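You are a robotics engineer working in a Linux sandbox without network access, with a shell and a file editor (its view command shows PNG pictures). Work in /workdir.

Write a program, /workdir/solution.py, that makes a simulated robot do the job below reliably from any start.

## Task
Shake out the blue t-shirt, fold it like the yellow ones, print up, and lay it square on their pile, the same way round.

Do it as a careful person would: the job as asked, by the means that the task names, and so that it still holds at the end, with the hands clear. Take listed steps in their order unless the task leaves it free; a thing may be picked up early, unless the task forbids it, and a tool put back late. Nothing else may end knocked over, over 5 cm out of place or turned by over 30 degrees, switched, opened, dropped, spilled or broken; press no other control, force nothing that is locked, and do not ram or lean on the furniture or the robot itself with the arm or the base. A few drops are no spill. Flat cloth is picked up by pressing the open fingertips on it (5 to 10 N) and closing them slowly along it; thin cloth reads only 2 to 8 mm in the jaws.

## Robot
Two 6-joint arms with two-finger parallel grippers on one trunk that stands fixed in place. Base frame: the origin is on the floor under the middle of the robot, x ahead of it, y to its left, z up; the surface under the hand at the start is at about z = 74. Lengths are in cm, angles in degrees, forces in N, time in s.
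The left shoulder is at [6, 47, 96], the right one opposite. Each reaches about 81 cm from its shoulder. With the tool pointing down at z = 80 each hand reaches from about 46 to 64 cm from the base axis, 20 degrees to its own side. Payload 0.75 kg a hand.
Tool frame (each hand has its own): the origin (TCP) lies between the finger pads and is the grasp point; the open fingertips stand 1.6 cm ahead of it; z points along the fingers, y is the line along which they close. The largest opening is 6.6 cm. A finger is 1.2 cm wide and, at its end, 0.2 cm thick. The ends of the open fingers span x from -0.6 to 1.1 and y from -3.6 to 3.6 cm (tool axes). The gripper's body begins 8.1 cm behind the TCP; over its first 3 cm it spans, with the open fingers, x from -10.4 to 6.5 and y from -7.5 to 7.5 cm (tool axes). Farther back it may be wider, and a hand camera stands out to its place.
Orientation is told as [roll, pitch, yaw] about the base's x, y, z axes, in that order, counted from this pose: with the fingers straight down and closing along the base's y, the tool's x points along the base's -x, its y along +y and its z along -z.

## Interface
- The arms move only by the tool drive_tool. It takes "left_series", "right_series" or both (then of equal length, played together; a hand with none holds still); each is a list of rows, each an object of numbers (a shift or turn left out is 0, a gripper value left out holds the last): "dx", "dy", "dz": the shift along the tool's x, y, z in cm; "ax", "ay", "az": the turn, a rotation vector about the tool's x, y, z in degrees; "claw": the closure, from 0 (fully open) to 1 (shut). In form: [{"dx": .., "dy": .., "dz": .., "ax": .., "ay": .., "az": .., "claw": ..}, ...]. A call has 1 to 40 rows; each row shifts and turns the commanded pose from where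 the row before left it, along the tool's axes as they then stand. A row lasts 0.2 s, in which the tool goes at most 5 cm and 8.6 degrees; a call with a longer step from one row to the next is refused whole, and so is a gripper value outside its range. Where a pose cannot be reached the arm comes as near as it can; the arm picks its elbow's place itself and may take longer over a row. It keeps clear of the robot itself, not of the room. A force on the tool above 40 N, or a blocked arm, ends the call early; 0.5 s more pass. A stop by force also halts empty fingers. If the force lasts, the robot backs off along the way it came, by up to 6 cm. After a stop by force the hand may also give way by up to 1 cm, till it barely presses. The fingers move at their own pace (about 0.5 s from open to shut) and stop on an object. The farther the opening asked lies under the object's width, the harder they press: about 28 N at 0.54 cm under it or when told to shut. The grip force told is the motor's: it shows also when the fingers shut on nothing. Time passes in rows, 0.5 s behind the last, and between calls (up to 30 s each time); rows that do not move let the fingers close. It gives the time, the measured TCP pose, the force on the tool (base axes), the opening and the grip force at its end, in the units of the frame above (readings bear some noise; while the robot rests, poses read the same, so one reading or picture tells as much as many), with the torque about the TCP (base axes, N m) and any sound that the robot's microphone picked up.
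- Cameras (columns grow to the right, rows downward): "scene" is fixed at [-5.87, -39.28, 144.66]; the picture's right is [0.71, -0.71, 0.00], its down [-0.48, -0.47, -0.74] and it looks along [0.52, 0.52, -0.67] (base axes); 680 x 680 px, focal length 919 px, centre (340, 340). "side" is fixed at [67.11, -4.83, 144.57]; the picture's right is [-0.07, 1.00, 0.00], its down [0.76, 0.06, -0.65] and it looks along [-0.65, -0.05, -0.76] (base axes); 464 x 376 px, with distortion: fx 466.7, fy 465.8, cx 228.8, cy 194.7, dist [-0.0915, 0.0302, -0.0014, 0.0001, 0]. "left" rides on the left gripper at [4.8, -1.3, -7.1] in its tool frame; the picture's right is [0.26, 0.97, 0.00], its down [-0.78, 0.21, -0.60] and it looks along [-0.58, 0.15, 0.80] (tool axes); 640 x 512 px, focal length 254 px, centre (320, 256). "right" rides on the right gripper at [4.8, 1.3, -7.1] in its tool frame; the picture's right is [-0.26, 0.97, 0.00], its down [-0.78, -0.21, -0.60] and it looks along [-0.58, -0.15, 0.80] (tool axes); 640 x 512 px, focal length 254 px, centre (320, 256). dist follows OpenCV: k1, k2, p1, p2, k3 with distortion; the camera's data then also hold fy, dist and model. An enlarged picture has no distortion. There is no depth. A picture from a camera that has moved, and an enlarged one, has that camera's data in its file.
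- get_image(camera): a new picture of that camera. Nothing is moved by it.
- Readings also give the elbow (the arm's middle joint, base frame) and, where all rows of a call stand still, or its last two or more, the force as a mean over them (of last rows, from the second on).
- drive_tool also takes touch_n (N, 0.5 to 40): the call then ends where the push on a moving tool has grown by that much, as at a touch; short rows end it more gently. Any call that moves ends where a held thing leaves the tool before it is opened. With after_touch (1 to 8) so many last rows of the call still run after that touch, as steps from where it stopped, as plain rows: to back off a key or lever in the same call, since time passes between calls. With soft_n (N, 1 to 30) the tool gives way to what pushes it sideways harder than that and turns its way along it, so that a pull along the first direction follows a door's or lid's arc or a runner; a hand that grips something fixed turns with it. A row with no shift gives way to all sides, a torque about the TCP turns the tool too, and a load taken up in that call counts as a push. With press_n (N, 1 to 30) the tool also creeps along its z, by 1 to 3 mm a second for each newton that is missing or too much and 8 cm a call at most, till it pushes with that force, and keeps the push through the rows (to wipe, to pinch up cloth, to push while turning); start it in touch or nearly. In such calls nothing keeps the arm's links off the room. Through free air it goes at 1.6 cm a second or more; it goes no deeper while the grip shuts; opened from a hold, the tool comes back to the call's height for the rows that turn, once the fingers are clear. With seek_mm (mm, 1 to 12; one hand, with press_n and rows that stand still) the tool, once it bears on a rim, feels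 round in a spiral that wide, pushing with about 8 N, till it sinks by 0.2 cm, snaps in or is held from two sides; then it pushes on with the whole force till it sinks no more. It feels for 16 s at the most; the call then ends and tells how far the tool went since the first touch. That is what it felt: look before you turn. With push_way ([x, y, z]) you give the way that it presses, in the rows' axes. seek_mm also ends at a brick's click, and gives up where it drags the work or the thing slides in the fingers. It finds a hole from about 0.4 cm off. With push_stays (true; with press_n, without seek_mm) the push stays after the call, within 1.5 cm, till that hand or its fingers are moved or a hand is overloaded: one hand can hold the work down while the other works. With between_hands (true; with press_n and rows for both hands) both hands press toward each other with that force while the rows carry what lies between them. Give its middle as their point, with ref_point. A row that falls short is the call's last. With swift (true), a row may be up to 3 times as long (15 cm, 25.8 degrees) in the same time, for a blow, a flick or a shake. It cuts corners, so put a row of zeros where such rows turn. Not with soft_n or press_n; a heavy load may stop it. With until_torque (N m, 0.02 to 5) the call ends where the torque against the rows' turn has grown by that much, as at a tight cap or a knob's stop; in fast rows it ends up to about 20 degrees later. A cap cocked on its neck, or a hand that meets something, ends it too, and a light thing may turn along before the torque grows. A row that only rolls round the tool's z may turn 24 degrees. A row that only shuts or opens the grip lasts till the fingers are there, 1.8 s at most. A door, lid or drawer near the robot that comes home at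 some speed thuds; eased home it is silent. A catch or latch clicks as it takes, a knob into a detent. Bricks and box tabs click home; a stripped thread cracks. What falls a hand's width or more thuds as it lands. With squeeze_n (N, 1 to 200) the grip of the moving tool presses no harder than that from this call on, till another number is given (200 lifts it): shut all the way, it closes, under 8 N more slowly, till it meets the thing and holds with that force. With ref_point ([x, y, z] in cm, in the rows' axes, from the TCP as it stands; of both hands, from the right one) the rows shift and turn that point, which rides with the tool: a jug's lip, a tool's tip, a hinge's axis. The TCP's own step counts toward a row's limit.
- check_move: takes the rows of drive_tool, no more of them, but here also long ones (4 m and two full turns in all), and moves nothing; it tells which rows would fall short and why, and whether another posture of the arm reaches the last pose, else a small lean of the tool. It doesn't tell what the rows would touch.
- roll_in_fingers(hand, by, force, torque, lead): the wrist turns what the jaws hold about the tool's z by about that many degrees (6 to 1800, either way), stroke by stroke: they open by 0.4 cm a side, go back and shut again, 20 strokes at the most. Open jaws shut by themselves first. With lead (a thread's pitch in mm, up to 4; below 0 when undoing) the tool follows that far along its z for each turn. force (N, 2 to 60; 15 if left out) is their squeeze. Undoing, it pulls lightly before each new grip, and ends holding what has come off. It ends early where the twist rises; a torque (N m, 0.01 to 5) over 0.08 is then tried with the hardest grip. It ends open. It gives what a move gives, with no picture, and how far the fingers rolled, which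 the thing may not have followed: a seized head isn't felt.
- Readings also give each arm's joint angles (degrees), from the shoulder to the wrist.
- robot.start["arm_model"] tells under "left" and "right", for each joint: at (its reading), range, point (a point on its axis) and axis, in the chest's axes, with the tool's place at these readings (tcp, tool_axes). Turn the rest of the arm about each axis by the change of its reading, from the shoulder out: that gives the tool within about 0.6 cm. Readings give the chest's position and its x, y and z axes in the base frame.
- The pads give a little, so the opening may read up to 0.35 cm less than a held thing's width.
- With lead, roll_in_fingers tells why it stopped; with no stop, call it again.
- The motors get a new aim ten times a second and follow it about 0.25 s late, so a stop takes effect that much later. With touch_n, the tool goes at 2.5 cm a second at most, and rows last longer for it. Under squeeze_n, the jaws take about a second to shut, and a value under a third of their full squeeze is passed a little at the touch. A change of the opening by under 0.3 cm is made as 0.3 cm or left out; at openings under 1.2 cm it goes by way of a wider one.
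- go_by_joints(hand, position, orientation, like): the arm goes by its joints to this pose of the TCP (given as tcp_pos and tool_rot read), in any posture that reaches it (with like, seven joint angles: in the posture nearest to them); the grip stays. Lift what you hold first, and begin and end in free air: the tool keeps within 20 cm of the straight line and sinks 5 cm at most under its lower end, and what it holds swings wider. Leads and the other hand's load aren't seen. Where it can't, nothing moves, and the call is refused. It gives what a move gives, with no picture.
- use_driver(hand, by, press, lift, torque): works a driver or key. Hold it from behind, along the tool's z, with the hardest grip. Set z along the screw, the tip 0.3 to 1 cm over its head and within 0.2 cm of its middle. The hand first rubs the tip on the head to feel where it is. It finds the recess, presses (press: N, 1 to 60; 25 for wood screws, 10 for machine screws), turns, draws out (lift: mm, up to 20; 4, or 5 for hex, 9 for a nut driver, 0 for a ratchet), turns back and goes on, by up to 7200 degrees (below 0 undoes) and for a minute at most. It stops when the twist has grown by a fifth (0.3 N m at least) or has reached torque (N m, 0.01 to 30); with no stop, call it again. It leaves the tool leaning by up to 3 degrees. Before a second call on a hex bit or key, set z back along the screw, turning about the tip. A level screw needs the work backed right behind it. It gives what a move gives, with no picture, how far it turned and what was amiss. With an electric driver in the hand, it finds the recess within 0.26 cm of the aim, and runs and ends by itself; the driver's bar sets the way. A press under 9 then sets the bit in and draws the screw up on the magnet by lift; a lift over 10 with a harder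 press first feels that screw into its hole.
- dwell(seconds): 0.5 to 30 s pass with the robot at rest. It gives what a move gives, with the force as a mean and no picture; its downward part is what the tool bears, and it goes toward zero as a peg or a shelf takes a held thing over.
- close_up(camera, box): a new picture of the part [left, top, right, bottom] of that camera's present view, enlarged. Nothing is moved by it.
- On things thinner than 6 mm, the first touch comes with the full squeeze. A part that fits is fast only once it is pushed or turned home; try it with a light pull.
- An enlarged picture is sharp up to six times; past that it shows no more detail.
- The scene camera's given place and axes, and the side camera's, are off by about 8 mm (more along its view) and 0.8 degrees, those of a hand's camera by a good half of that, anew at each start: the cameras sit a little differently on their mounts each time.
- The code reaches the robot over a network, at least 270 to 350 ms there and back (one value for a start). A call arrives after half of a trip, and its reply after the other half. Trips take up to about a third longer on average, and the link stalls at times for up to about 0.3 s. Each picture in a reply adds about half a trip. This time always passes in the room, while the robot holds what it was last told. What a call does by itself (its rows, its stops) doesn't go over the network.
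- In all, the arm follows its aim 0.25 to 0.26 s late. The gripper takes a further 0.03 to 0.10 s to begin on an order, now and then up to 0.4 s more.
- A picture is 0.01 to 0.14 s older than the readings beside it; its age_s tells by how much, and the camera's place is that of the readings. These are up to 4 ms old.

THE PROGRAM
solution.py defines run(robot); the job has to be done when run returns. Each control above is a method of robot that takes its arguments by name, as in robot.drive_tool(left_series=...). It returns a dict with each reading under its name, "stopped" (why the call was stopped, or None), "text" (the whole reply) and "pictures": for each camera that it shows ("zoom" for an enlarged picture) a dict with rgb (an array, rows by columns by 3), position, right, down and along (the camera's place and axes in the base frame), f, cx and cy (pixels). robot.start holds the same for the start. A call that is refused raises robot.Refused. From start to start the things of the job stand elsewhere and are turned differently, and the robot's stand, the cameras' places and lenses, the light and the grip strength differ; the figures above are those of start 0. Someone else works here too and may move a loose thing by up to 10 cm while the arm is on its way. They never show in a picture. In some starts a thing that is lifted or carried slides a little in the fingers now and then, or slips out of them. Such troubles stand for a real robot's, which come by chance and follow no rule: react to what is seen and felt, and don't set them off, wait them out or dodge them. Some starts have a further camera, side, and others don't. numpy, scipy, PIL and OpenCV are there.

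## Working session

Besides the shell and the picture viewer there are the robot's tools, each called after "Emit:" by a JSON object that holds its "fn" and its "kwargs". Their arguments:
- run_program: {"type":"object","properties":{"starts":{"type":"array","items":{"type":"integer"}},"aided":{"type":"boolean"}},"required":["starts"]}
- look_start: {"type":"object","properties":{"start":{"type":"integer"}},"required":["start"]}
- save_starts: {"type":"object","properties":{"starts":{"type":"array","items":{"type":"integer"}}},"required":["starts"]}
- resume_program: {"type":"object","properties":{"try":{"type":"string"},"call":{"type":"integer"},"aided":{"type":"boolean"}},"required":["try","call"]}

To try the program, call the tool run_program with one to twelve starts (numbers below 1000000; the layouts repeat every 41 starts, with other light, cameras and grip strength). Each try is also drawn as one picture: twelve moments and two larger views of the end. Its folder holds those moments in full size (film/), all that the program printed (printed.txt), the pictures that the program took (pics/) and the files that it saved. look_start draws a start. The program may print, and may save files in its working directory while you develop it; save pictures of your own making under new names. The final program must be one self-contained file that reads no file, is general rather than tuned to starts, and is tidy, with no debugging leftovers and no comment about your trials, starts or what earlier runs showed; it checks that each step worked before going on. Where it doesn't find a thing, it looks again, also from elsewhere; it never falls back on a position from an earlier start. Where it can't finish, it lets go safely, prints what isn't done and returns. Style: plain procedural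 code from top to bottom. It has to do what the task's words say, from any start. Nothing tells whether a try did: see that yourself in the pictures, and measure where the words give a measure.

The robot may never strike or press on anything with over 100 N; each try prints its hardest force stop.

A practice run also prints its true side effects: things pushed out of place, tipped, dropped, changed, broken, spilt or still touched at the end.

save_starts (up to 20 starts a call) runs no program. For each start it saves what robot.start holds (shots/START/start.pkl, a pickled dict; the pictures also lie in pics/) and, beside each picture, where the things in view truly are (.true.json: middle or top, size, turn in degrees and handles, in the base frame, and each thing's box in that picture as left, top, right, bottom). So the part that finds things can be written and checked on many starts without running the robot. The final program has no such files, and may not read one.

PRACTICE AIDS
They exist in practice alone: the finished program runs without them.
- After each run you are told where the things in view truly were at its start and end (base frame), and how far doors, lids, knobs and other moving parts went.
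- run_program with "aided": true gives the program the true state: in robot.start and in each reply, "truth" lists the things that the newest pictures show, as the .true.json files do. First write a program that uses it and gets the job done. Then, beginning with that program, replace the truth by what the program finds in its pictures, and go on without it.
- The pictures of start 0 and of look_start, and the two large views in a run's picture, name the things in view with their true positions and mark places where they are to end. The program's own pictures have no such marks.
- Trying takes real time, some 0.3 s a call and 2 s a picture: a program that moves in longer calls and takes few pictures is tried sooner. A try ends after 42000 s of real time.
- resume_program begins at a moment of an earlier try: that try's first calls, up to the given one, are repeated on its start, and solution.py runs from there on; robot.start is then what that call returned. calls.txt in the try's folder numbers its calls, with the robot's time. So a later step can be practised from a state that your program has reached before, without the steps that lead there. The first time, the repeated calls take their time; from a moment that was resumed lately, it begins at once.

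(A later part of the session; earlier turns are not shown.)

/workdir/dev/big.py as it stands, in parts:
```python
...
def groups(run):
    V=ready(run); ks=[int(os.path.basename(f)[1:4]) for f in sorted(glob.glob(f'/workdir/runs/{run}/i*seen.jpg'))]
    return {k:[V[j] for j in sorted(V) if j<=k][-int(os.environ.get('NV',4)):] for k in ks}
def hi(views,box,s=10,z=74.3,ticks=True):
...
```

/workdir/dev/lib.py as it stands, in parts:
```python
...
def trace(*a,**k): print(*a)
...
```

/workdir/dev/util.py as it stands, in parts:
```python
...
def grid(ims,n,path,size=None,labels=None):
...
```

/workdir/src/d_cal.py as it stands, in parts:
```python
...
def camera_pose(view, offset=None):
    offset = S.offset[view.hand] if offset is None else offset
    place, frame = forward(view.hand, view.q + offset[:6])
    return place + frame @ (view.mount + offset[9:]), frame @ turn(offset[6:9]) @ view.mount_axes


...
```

View /workdir/v/a.jpg

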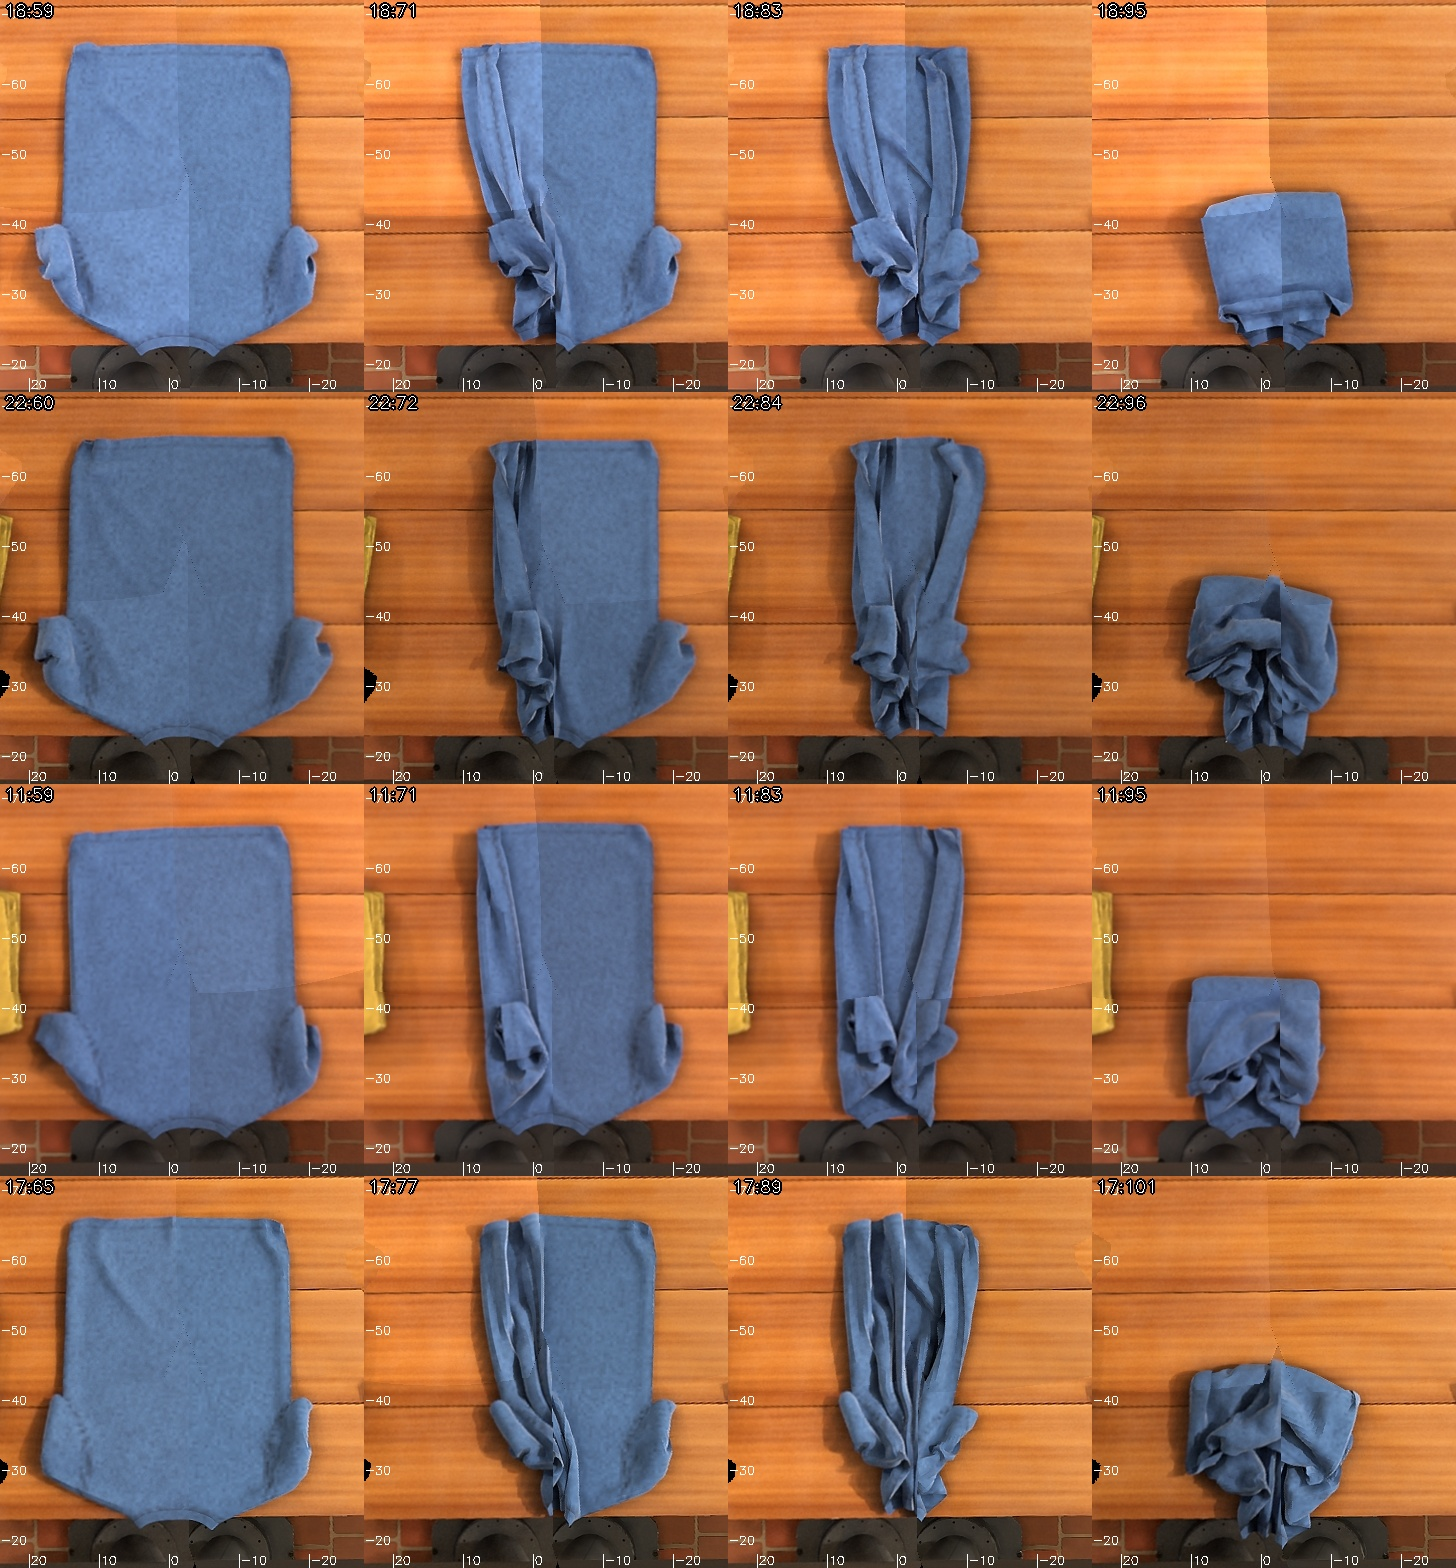

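```bash
cd /workdir/dev; python3 big.py a 6 6 '(16,72,-26,22)' 009_0:2,3,4 009_13:2,3,4 009_2:2,3,4 009_4:2,3,4 009_36:2,3,4 009_25:2,3,4 009_27:2,3,4 009_13:5 009_36:5 009_10:1 && echo ok; grep -E "^(variant|lie|pinch|sleeve|MISHAP|span)" ../runs/009_start18/trace.txt ../runs/009_start11/trace.txt | cut -c1-260
```

```text
ok
../runs/009_start18/trace.txt:variant {'taut': 0.8, 'early': 1.5, 'rise': 0.9, 'sleeve': 19, 'side_slack': 0.7, 'half_slack': 1.1, 'take_in': 0.8, 'take_off': 20, 'take_gap': 5.2, 'over': 2.5, 'trail': 0, 'low': 1.8}
../runs/009_start18/trace.txt:pinch [(array([33.2, -1.2]), 51, 41), (array([ 42.4, -18.2]), -2, 21)]
../runs/009_start18/trace.txt:span 37 16.20
../runs/009_start18/trace.txt:span 40 14.00
../runs/009_start18/trace.txt:span 43 15.30
../runs/009_start18/trace.txt:pinch [(array([57.1, 12.7]), -41, 12), (array([ 57.8, -15. ]), 47, 9)]
../runs/009_start18/trace.txt:lie [65.62 -1.53] 89.06 width 31.98 length 44.45 taper -4.13 end -0.44
../runs/009_start18/trace.txt:sleeve 33.56 18.73
../runs/009_start18/trace.txt:pinch [(array([63.5, 11.5]), -51, 32), (array([33.9, 15.7]), 49, 47)]
../runs/009_start18/trace.txt:lie [65.69 -3.02] 96.03 width 26.39 length 43.60 taper 11.90 end 0.23
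../runs/009_start18/trace.txt:sleeve 36.26 16.27
../runs/009_start18/trace.txt:pinch [(array([ 62.9, -14.8]), 46, 23), (array([ 32.3, -18.1]), -58, 61)]
../runs/009_start18/trace.txt:lie [65.22  0.31] 94.75 width 19.03 length 42.61 taper 13.83 end 0.05
../runs/009_start18/trace.txt:pinch [(array([63.1,  7.5]), -45, 34), (array([63.1, -8. ]), 47, 34)]
../runs/009_start18/trace.txt:lie [44.25 -1.3 ] 98.46 width 19.77 length 22.40 taper 5.53 end 4.30
../runs/009_start18/trace.txt:pinch [(array([39.3,  6. ]), 98, 36), (array([41.7, -9.5]), 78, 34)]
../runs/009_start11/trace.txt:variant {'taut': 0.8, 'early': 0, 'rise': 0.9, 'sleeve': 19, 'side_slack': 0.7, 'half_slack': 1.1, 'take_in': 1.5, 'take_off': 0, 'take_gap': 5.2, 'over': 2.5, 'trail': 0, 'low': 1.8}
../runs/009_start11/trace.txt:pinch [(array([33.3, -4. ]), 9, 40), (array([ 46. , -18.8]), 7, 21)]
../runs/009_start11/trace.txt:span 37 17.40
../runs/009_start11/trace.txt:span 40 15.80
../runs/009_start11/trace.txt:span 43 12.30
../runs/009_start11/trace.txt:pinch [(array([60.2, 11.8]), -55, 20), (array([ 59.3, -15.6]), 44, 11)]
../runs/009_start11/trace.txt:lie [65.67 -1.38] 91.64 width 31.68 length 44.27 taper -2.43 end 2.20
../runs/009_start11/trace.txt:sleeve 32.37 18.93
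../runs/009_start11/trace.txt:pinch [(array([62.9, 11.6]), -30, 30), (array([34.7, 14.7]), 46, 32)]
../runs/009_start11/trace.txt:lie [66.35 -4.44] 90.78 width 25.03 length 44.46 taper 0.45 end 0.36
../runs/009_start11/trace.txt:sleeve 35.22 19.14
../runs/009_start11/trace.txt:pinch [(array([ 63.8, -14.2]), 56, 30), (array([ 32.8, -18.6]), -62, 64)]
../runs/009_start11/trace.txt:lie [65.79 -0.99] 86.53 width 17.82 length 43.31 taper 2.72 end -1.08
../runs/009_start11/trace.txt:pinch [(array([63.6,  5.9]), -44, 40), (array([63.4, -7.1]), 42, 40)]
../runs/009_start11/trace.txt:lie [44.51  0.71] 88.94 width 18.67 length 23.14 taper -0.87 end -1.60
../runs/009_start11/trace.txt:pinch [(array([40.7,  8.6]), 89, 22), (array([40.4, -7.1]), 89, 31)]
```

View /workdir/v/a.jpg

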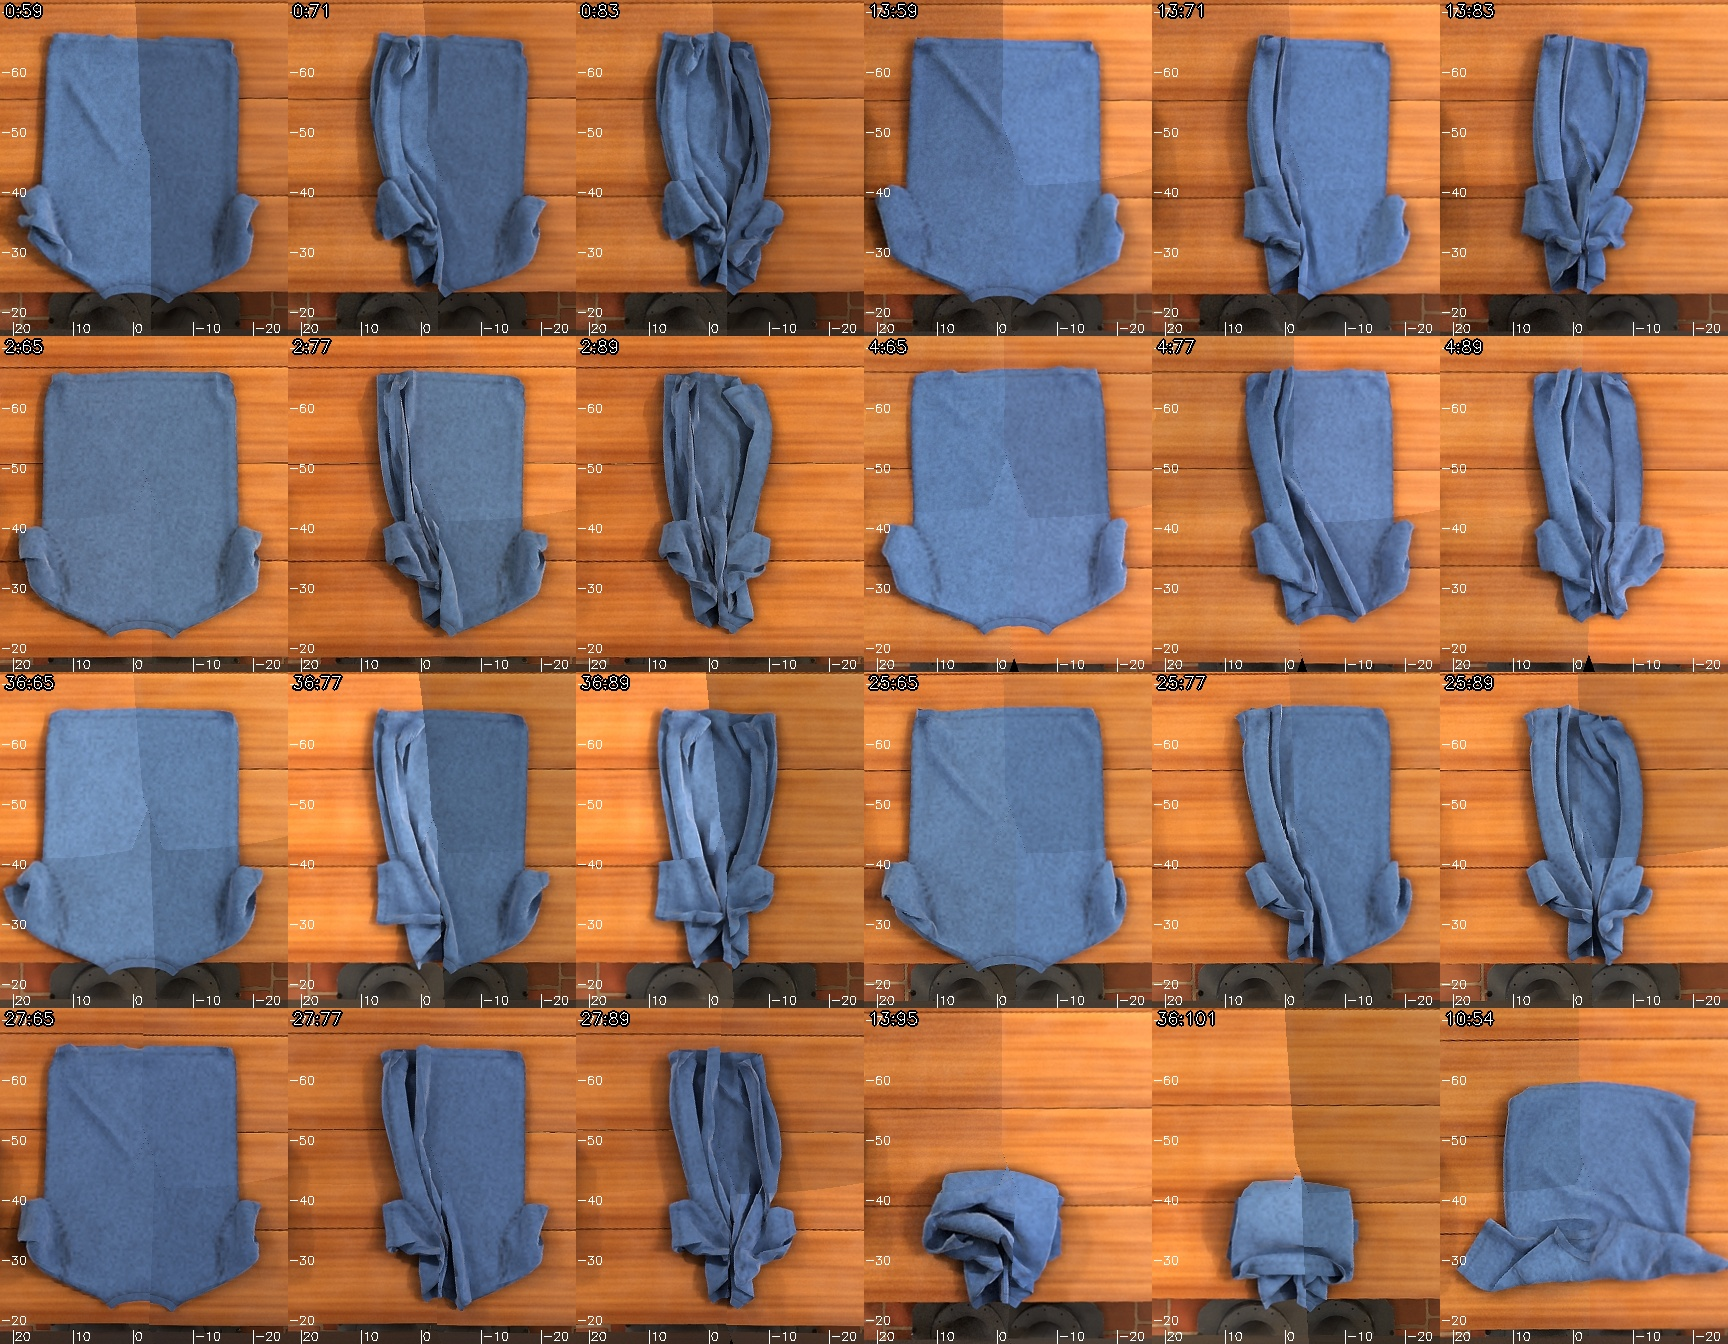

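```bash
cd /workdir/dev; python3 big.py a 15 4 '(20,70,-10,20)' 009_11:3 009_18:3 009_13:3 009_36:3 009_0:3 009_4:3 009_22:3 009_27:3 && echo ok; awk '/^#59/,/^#72/' ../runs/009_start11/trace.txt | cut -c1-200; ls ../runs/009_start11/film
```

```text
ok
#59 snap right
seen 1405.00 0.00
lie [65.67 -1.38] 91.64 width 31.68 length 44.27 taper -2.43 end 2.20
sleeve 32.37 18.93
pinch [(array([62.9, 11.6]), -30, 30), (array([34.7, 14.7]), 46, 32)]
#60 move 18 real 1138 t 118.3 
      l goal [63.2 13.4 79. ] err [-0.4 -0.2 -0.5] tilt 23 F [1.6, -0.3, 1.9] w 3.51
      r goal [32.8 15.3 78.9] err [-0.3 -0.5 -0.4] tilt 29 F [0.2, 3.0, 1.6] w 3.46
#61 move 3 real 1173 t 119.7 
      l goal [63.2 13.4 75. ] err [ 0.2 -0.5  1.1] tilt 25 F [-10.0, 5.4, 13.6] w 3.51
      r goal [32.8 15.3 74.9] err [0.2 0.6 1.4] tilt 31 F [-4.3, -11.6, 14.5] w 3.47
#62 move 5 real 1221 t 121.6 
      l goal [62.4 11.9 75.2] err [1.1 0.5 0.9] tilt 25 F [-3.6, 4.8, 13.3] w 0.21
      r goal [34.1 14.1 75.1] err [-0.2  1.3  1.2] tilt 32 F [0.7, 7.2, 12.0] w 0.26
#63 move 8 real 1290 t 124.1 
      l goal [62.7  6.3 77.5] err [-0.   0.4 -0.8] tilt 32 F [4.0, -2.5, 3.1] w 0.21
      r goal [34.7  1.7 78.6] err [-0.3 -0.1 -1.7] tilt 2 F [3.3, 11.0, 2.3] w 0.25
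#64 move 2 real 1331 t 125.4 
      l goal [62.7  5.8 76.8] err [ 0.2  0.2 -0.3] tilt 34 F [-5.3, 4.2, 5.4] w 0.21
      r goal [34.8  0.6 77.1] err [-0.1  0.6 -0.7] tilt 1 F [2.7, 10.0, 8.0] w 0.25
#65 move 9 real 1400 t 128.2 
      l goal [62.7  5.8 97. ] err [ 0.2 -0.2 -4.3] tilt 36 F [7.1, -5.5, -1.5] w 6.58
      r goal [34.8  0.6 97. ] err [ 0.4  0.2 -0.8] tilt 1 F [-6.3, -11.3, -2.6] w 6.60
#66 move 14 real 1409 t 132.1 
      l goal [ 56.  13. 112.] err [ 0.4 -0.5 -3.5] tilt 29 F [1.1, -0.9, -3.0] w 6.58
      r goal [ 56. -16. 112.] err [ 0.1 -0.1 -0.9] tilt 26 F [-10.2, -5.9, -5.9] w 6.60
#67 snap left
#68 snap right
#69 move 6 real 1419 t 135.3 
      l goal [ 33.  12. 116.] err [ 0.6 -0.5 -1.6] tilt 18 F [4.7, -6.3, 4.8] w 6.58
      r goal [ 33. -18. 116.] err [ 0.7  0.4 -1. ] tilt 19 F [5.0, 3.7, 4.0] w 6.60
#70 snap left
#71 snap right
seen 1091.84 0.00
lie [66.35 -4.44] 90.78 width 25.03 length 44.46 taper 0.45 end 0.36
sleeve 35.22 19.14
pinch [(array([ 63.8, -14.2]), 56, 30), (array([ 32.8, -18.6]), -62, 64)]
#72 move 20 real 1438 t 141.5 
00_0s.png
01_22s.png
02_48s.png
03_68s.png
04_88s.png
05_102s.png
06_125s.png
07_142s.png
08_168s.png
09_201s.png
10_221s.png
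11_251s.png
```

View /workdir/v/a.jpg

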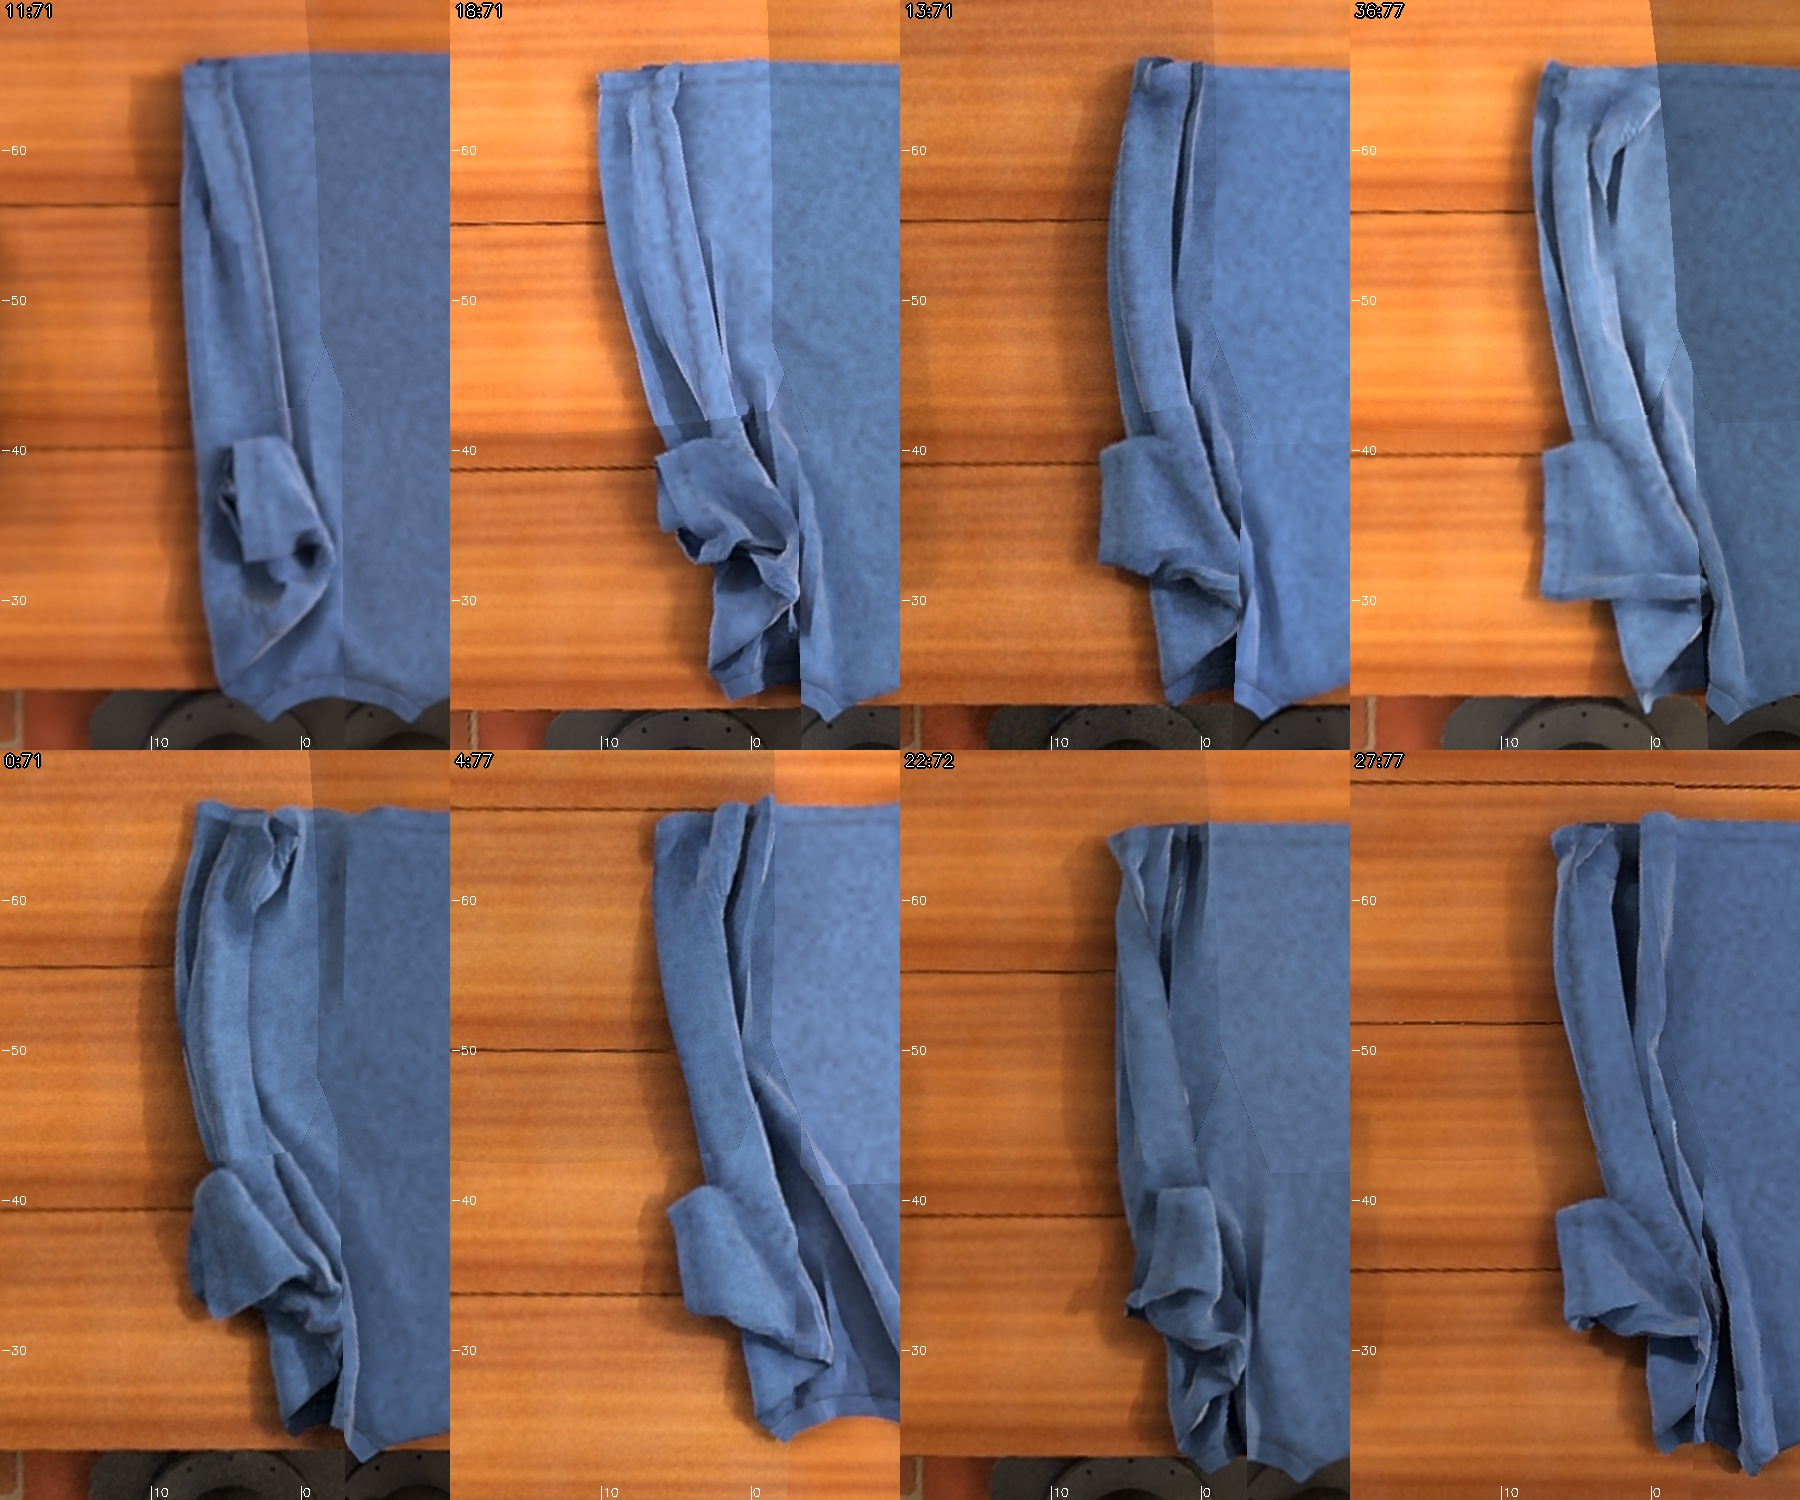

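```bash
cd /workdir/dev; cat > t15.py <<'E'
from lib import *
import big
ims=[];lab=[]
for s in (18,11,22,17):
    d=f'/workdir/runs/009_start{s}/'
    for p in ('hang','laid'):
        f=glob.glob(d+f'i*_{p}.jpg')[0]; ims.append(cv2.resize(cv2.imread(f)[60:560,60:560,::-1],(450,450))); lab.append(f'{s} {p}')
    os.environ['NV']='2'; G=big.groups(f'009_start{s}'); ks=list(G)
    for v in G[ks[6]]:
        C,R=camera_pose(v); c=C+R[:,2]*0
        ims.append(big.hi([v],(C[0]-19,C[0]+19,C[1]-19,C[1]+19),450/38,z=79.5)); lab.append('top')
grid(ims,4,'/workdir/v/a.jpg',labels=lab)
E
python3 t15.py && echo ok
```

```text
ok
```

View /workdir/v/a.jpg

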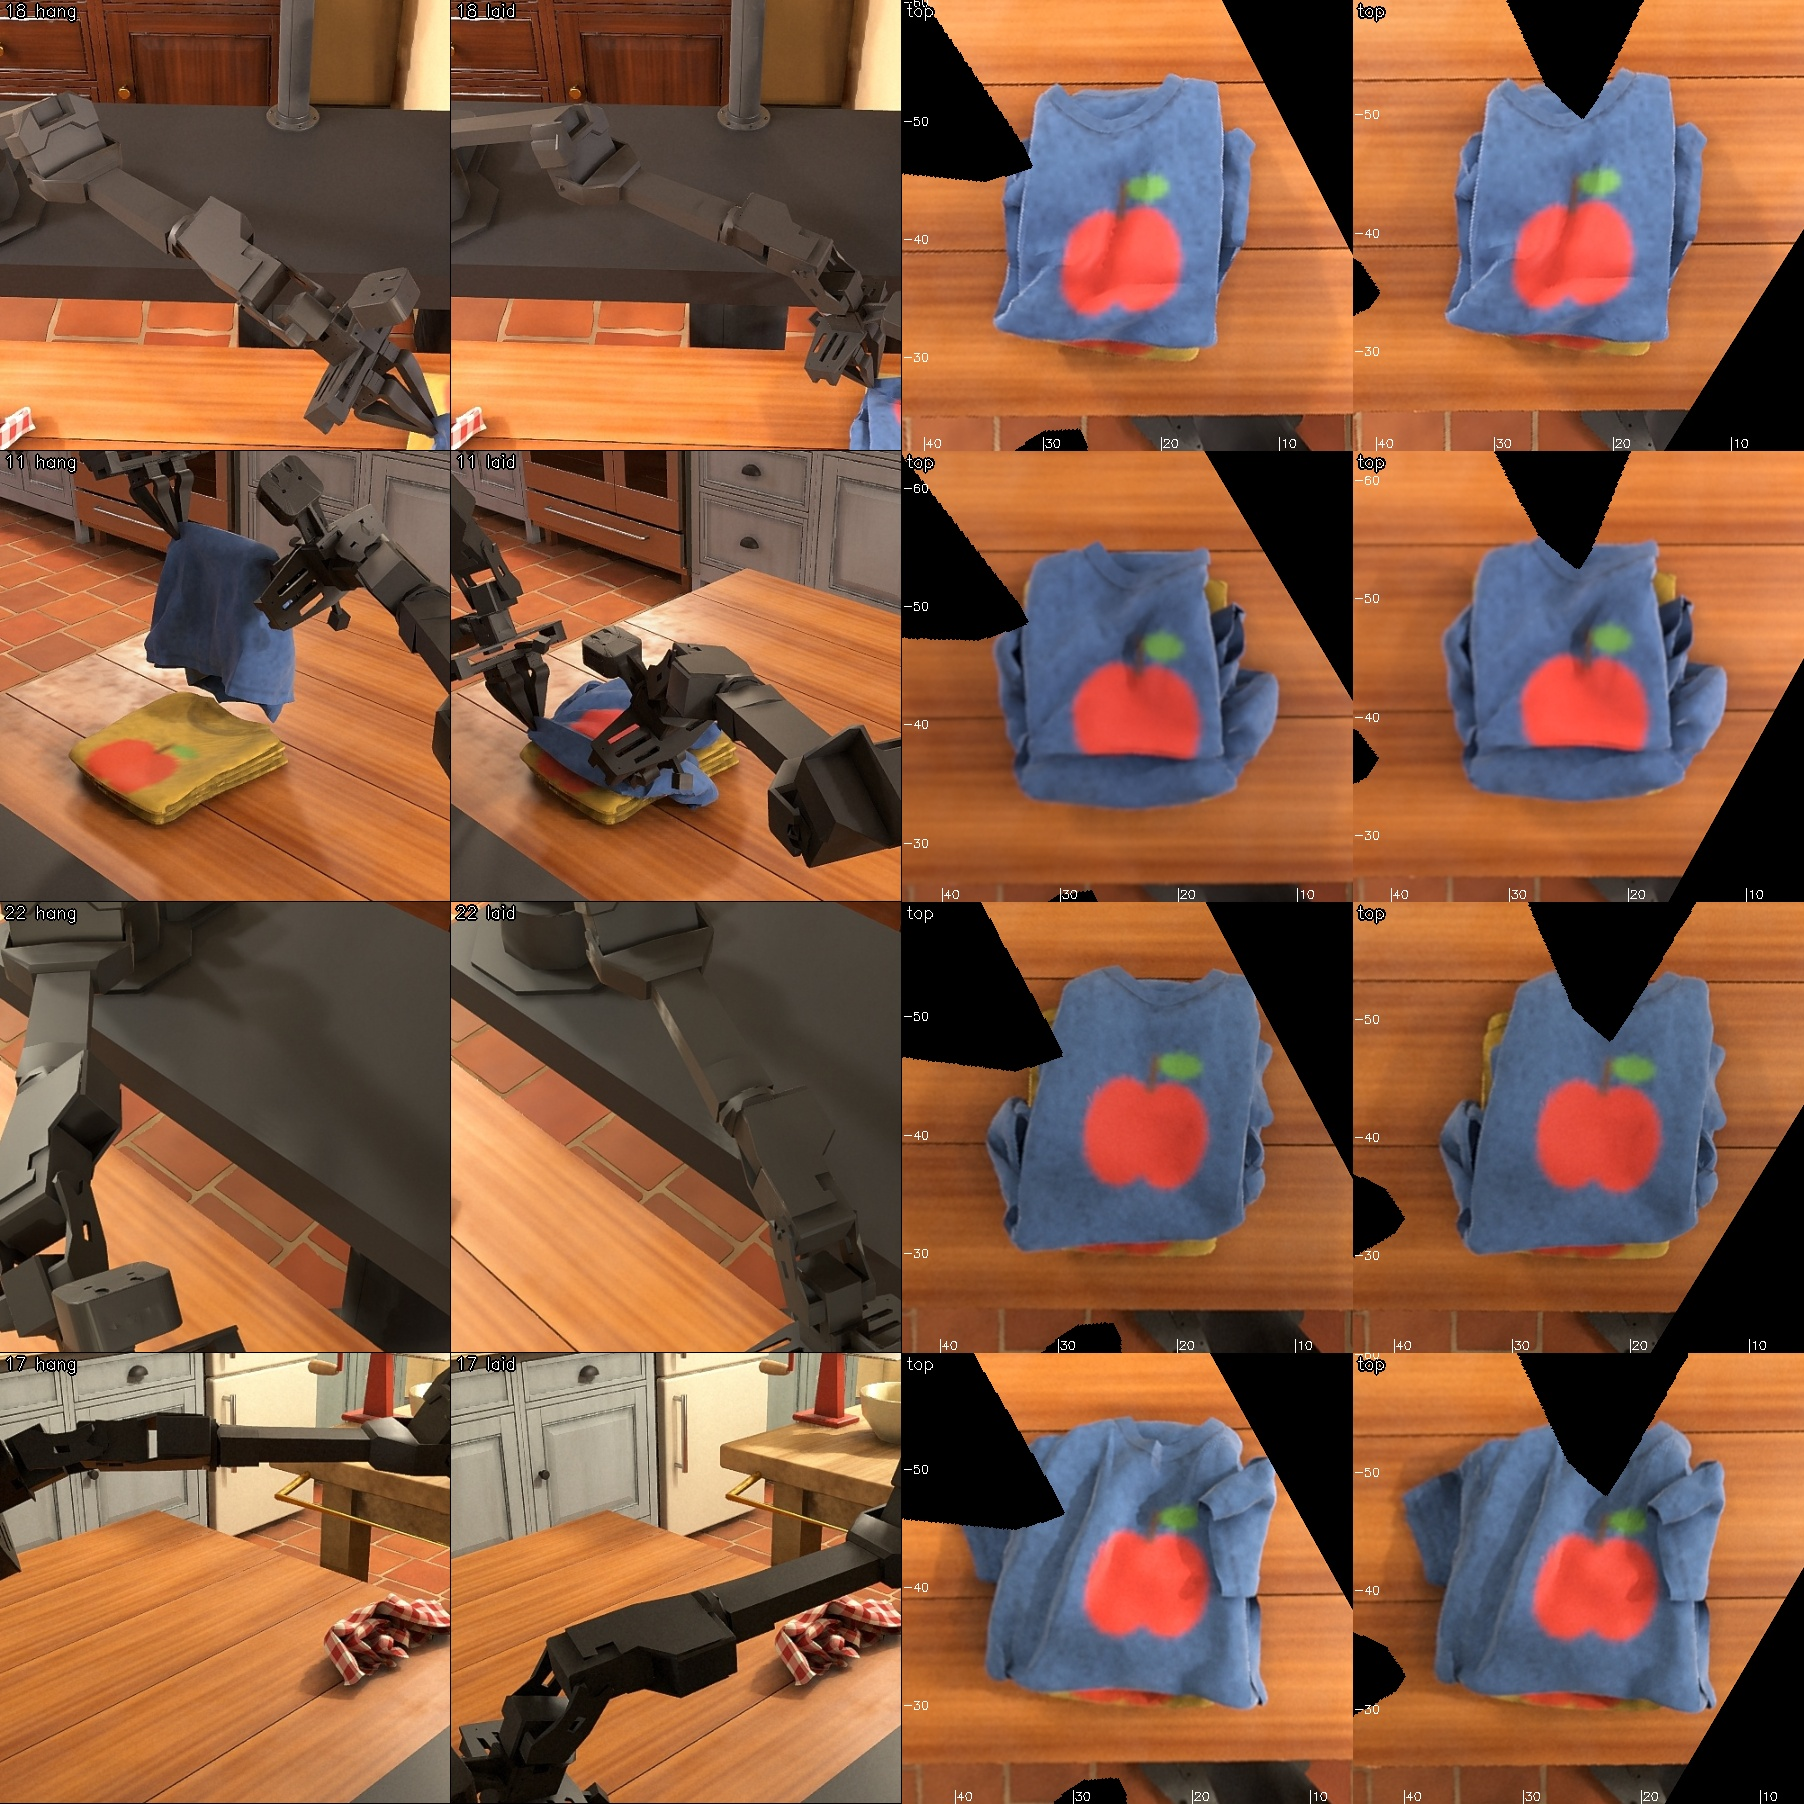

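```bash
cd /workdir/runs; python3 - <<'E'
import re,glob
for d in sorted(glob.glob('009_start*')):
    L=open(d+'/trace.txt').read().split('\n'); out=[]
    for i,l in enumerate(L):
        if l.startswith('pinch'):
            ws=[re.search(r'w ([\d.-]+)$',x).group(1) for x in L[i+1:i+13] if re.search(r'w ([\d.-]+)$',x)]
            out.append('/'.join(ws[4:6])+'>'+'/'.join(ws[6:8]))
    print(d[9:],' | '.join(out))
E
cat 009_start18/printed.txt | head; sed -n 1,200p /workdir/dev/mock.py
```

```text
0 0.24/0.28>0.24/0.28 | 0.22/0.26>0.22/0.24 | 0.28/0.26>0.28/0.24 | 0.32/0.28>0.30/0.28
10 3.45/3.42>0.23/0.26
11 0.22/0.24>0.22/0.24 | 0.23/0.29>0.22/0.28 | 0.21/0.26>0.21/0.25 | 0.60/0.29>0.29/0.29 | 0.21/0.32>0.19/0.32 | 0.53/0.38>0.45
13 0.23/0.24>0.23/0.24 | 0.35/0.24>0.35/0.25 | 0.25/0.40>0.24/0.36 | 0.54/0.25>0.53/0.24 | 0.24/0.20>0.24/0.20 | 1.94/2.50>
17 0.25/0.31>0.22/0.31 | 0.28/0.25>0.28/0.25 | 0.25/0.31>0.25/0.31 | 0.36/0.25>0.34/0.25 | 0.34/0.25>0.34/0.25 | 0.22/0.42>0.17
18 0.27/0.23>0.27/0.22 | 0.23/0.25>0.23/0.23 | 0.23/0.34>0.23/0.32 | 0.43/0.23>0.43/0.23 | 0.22/0.20>0.22/0.20 | 0.68/0.65>0.41
2 0.24/0.24>0.22/0.24 | 0.24/0.27>0.24/0.27 | 0.22/0.30>0.22/0.30 | 0.38/0.27>0.38/0.27
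22 0.25/0.28>0.25/0.28 | 0.22/0.28>0.22/0.28 | 0.19/0.28>0.19/0.28 | 0.34/0.31>0.31/0.31 | 0.22/0.28>0.19/0.28 | 0.81/0.19>0.68
25 0.22/0.25>0.22/0.25 | 0.22/0.29>0.22/0.29 | 0.22/0.29>0.22/0.29 | 0.29/0.29>0.29/0.29
27 0.24/0.24>0.24/0.24 | 0.22/0.22>0.22/0.22 | 0.19/0.32>0.19/0.32 | 0.39/0.22>0.37/0.22
36 0.23/0.24>0.23/0.23 | 0.25/0.26>0.25/0.25 | 0.26/0.24>0.26/0.23 | 0.31/0.28>0.30/0.28 | 0.20/0.20>0.20/0.19 | 0.19/0.00>
4 0.29/0.25>0.27/0.25 | 0.29/0.34>0.25/0.34 | 0.32/0.25>0.32/0.25 | 0.58/0.34>0.34/0.34
top [ 1.3 -0.2] 23.2 21.1
"""Kinematic stand-in for the robot: checks limits and that the code runs."""
import sys, os, pickle, json, glob, numpy as np, importlib.util
N=[]
def note(*a):
    if a not in N: N.append(a)
def cloud(mod,h,p,f):
    B=mod.BODY; B=np.vstack([B,(B[:,None]+B).reshape(-1,3)[::3]/2,[[0,0,0]]]); pts=mod.joint_axes(h,mod.inverse(h,p,f))[1]
    ring=[a*f[:,0]+b*f[:,1] for a,b in((4,0),(-4,0),(0,4),(0,-4))]
    arm=[p-f[:,2]*z+r for z in (12,16,20,24) for r in ring]+[pts[2]+t*(pts[3]-pts[2])+4*np.array(r) for t in np.arange(0,1.01,.15) for r in((1,0,0),(-1,0,0),(0,1,0),(0,-1,0),(0,0,1),(0,0,-1))]
    return np.vstack([p+B@f.T,arm])
def make(mod,s):
    st=pickle.load(open(f'/workdir/shots/{s}/start.pkl','rb')); th=[]
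    for f in glob.glob(f'/workdir/shots/{s}/pics/*true.json'): th+=json.load(open(f))['things']
    st['truth']=th
    class Rb:
        class Refused(Exception): pass
        start=st; t=0
        P={h:(np.array(st[h+'_tcp_pos']),mod.tool_axes(st[h+'_tool_rot'])) for h in mod.HANDS}; W={h:6.6 for h in mod.HANDS}
        def rd(self):
            r=dict(st); r['time_s']=self.t; r['stopped']=None; r['text']=''
            for h,(p,f) in self.P.items():
                r[h+'_tcp_pos']=p.round(2).tolist(); r[h+'_tool_rot']=mod.Rotation.from_matrix(f@mod.TOOL_DOWN).as_euler('xyz',degrees=True).tolist(); r[h+'_grip_width']=max(self.W[h],.4)
            return r
        def drive_tool(self,swift=False,**k):
            m=3 if swift else 1
            n=len(k.get('left_series') or k.get('right_series')); assert n<=40; worst=99
            for i in range(n):
                for h in mod.HANDS:
                    if not k.get(h+'_series'): continue
                    r=k[h+'_series'][i]; p,f=self.P[h]; d=np.array([r['dx'],r['dy'],r['dz']]); a=np.array([r['ax'],r['ay'],r['az']])
                    assert np.linalg.norm(d)<=5*m and np.linalg.norm(a)<=8.6*m,r
                    q0=mod.inverse(h,p,f); self.P[h]=(p+f@d,f@mod.turn(a)); self.W[h]=6.6*(1-r['claw']); q=mod.inverse(h,*self.P[h])
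                    if abs(q-q0).max()>25*m: note('JUMP',sys._getframe(2).f_code.co_name,h)
                    if getattr(mod.S,'pile',None) is not None and not mod.body_clear(self.P[h][0]+[0,0,.6],self.P[h][1]) and sys._getframe(2).f_code.co_name!='push_pile': note('TOUCH',sys._getframe(2).f_code.co_name,h)
                d=np.linalg.norm(cloud(mod,'left',*self.P['left'])[:,None]-cloud(mod,'right',*self.P['right']),axis=2).min()
                if d<worst: worst=d; at=[self.P[h][0].round() for h in mod.HANDS]
            if worst<4.5: note('NEAR',sys._getframe(2).f_code.co_name,round(worst))
            self.t+=.2*n+.85
            return self.rd()
        def go_by_joints(self,hand,position,orientation,like): self.P[hand]=(np.array(position),mod.tool_axes(orientation)); return self.rd()
        def get_image(self,camera): self.t+=.5; return {'pictures':{camera:st['pictures'][camera]}}
        def check_move(self,**k): return {'text':''}
        def dwell(self,seconds): return self.rd()
    return Rb()

def poly(mod,pts):
    import cv2
    m=np.zeros(mod.GRID.shape[:2],np.uint8); cv2.fillPoly(m,[((np.array(pts)-mod.ORIGIN)*mod.SCALE)[:,::-1].round().astype(np.int32)],1); return mod.shape_of(m>0,m<0)
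def stub(mod,st):
    S=mod.S; th={t['name']+('U' if t.get('foot_top_z',[0,0])[1]>77 else ''):t for t in st['truth']}
    p=th.get('folded yellow t-shirtU') or dict(centre=[45.5,38.2],yaw=-85); up=mod.heading(p['yaw']+90); c=np.array(p['centre'][:2]); l=mod.left_of(up)
    mk=poly(mod,[c+a*11*up+b*9.2*l for a,b in((1,1),(1,-1),(-1,-1),(-1,1))]).mask
    mod.calibrate=lambda v:setattr(S,'fingers',{}) or True
    PP=[c,up]; mod.pile_height=lambda v:4.0
    mod.find_pile=lambda v,h:mod.SimpleNamespace(middle=PP[0],up=PP[1],height=4.0,length=22.6,width=18.6)
    pp=mod.push_pile
    def push(sh,a):
        r=pp(sh,a); PP[:]=r,mod.turned(PP[1],a); return r
    mod.push_pile=push
    n=th['checked napkin']; ne=max(q[1] for q in n['corners']+n['own_corners'])
    mod.find_clutter=lambda v:(mod.GRID[...,1]<ne)&(mod.GRID[...,1]>-56)&(abs(mod.GRID[...,0]-n['centre'][0])<5)
    mod.show=lambda *a,**k:np.zeros((4,4,3),np.uint8)
    own=np.array(th['blue t-shirt']['own_corners'])[:,:2]; Q=mod.turn(mod.UP*(mod.bearing(own[3]-own[2])-mod.bearing([-4.1,20.1])))[:2,:2]
    cur=[[own[2]+Q@(np.array(q)-[38.1,-20.7]) for q in [(38.3,-23),(46.2,-19),(44,-11),(43,-2),(36,-0.5),(33.2,1.9),(29,-1.6),(27.5,-8),(32,-19),(36,-18)]]]
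    mod.find_shirt=lambda v,h:poly(mod,cur[0])
    def wrapf(name,after):
        f=getattr(mod,name,None)
        if f is None: return
        def g(*a,**k):
            r=f(*a,**k); cur[0]=after(*a,**k); return r
        setattr(mod,name,g)
    half=[(0,16.1),(25.5,16.1),(24.5,19.8),(33.3,24.3),(38.5,14),(43.5,5),(42,0)] if os.environ.get('FLAT') else [(0,16.1),(25.5,16.1),(25.5,19.8),(31,20),(38.3,13),(43.5,5),(42,0)]
    full=half+[(u,-v) for u,v in half[-2::-1]]
    def a1(*a,**k):
        m=mod.LANE_Y
        return [(60,m+16),(39,m+16),(36,m+20),(33,m+19),(28,m+20),(34,m+10),(36,m),(34,m-10),(28,m-21),(38,m-16),(60,m-16)]
    wrapf('spread_by_corners',a1)
    Y=[0]
    def a2(*a):
        Y[0]=mod.LANE_Y; return [(65.3-u,Y[0]+v) for u,v in full]
    wrapf('spread_by_hem',a2)
    wrapf('fold_side',lambda s,h:[(65.3-u,Y[0]+np.clip(v,-99 if h=='left' else -9.4,9.4)) for u,v in full])
    wrapf('fold_in_half',lambda *a:[(65.3-u,Y[0]+v) for u,v in((21,9.4),(43.5,9.4),(43.5,-9.4),(21,-9.4))])
    wrapf('lay_on_pile',lambda *a:None)
    mod.find_shirt=lambda v,h:poly(mod,cur[0] if cur[0] is not None else mod.corners_of(S.pile)[[0,1,3,2]])
if __name__=='__main__':
    for s in map(int,sys.argv[1:]):
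        d=f'/tmp/mock_start{s}'; os.system(f'rm -rf {d}'); os.makedirs(d); os.chdir(d)
        sp=importlib.util.spec_from_file_location('sol','/workdir/solution.py'); mod=importlib.util.module_from_spec(sp); sp.loader.exec_module(mod)
        r=make(mod,s%41); stub(mod,r.start); mod.run(r); print('  ',s,round(r.t),*N); N.clear()
```

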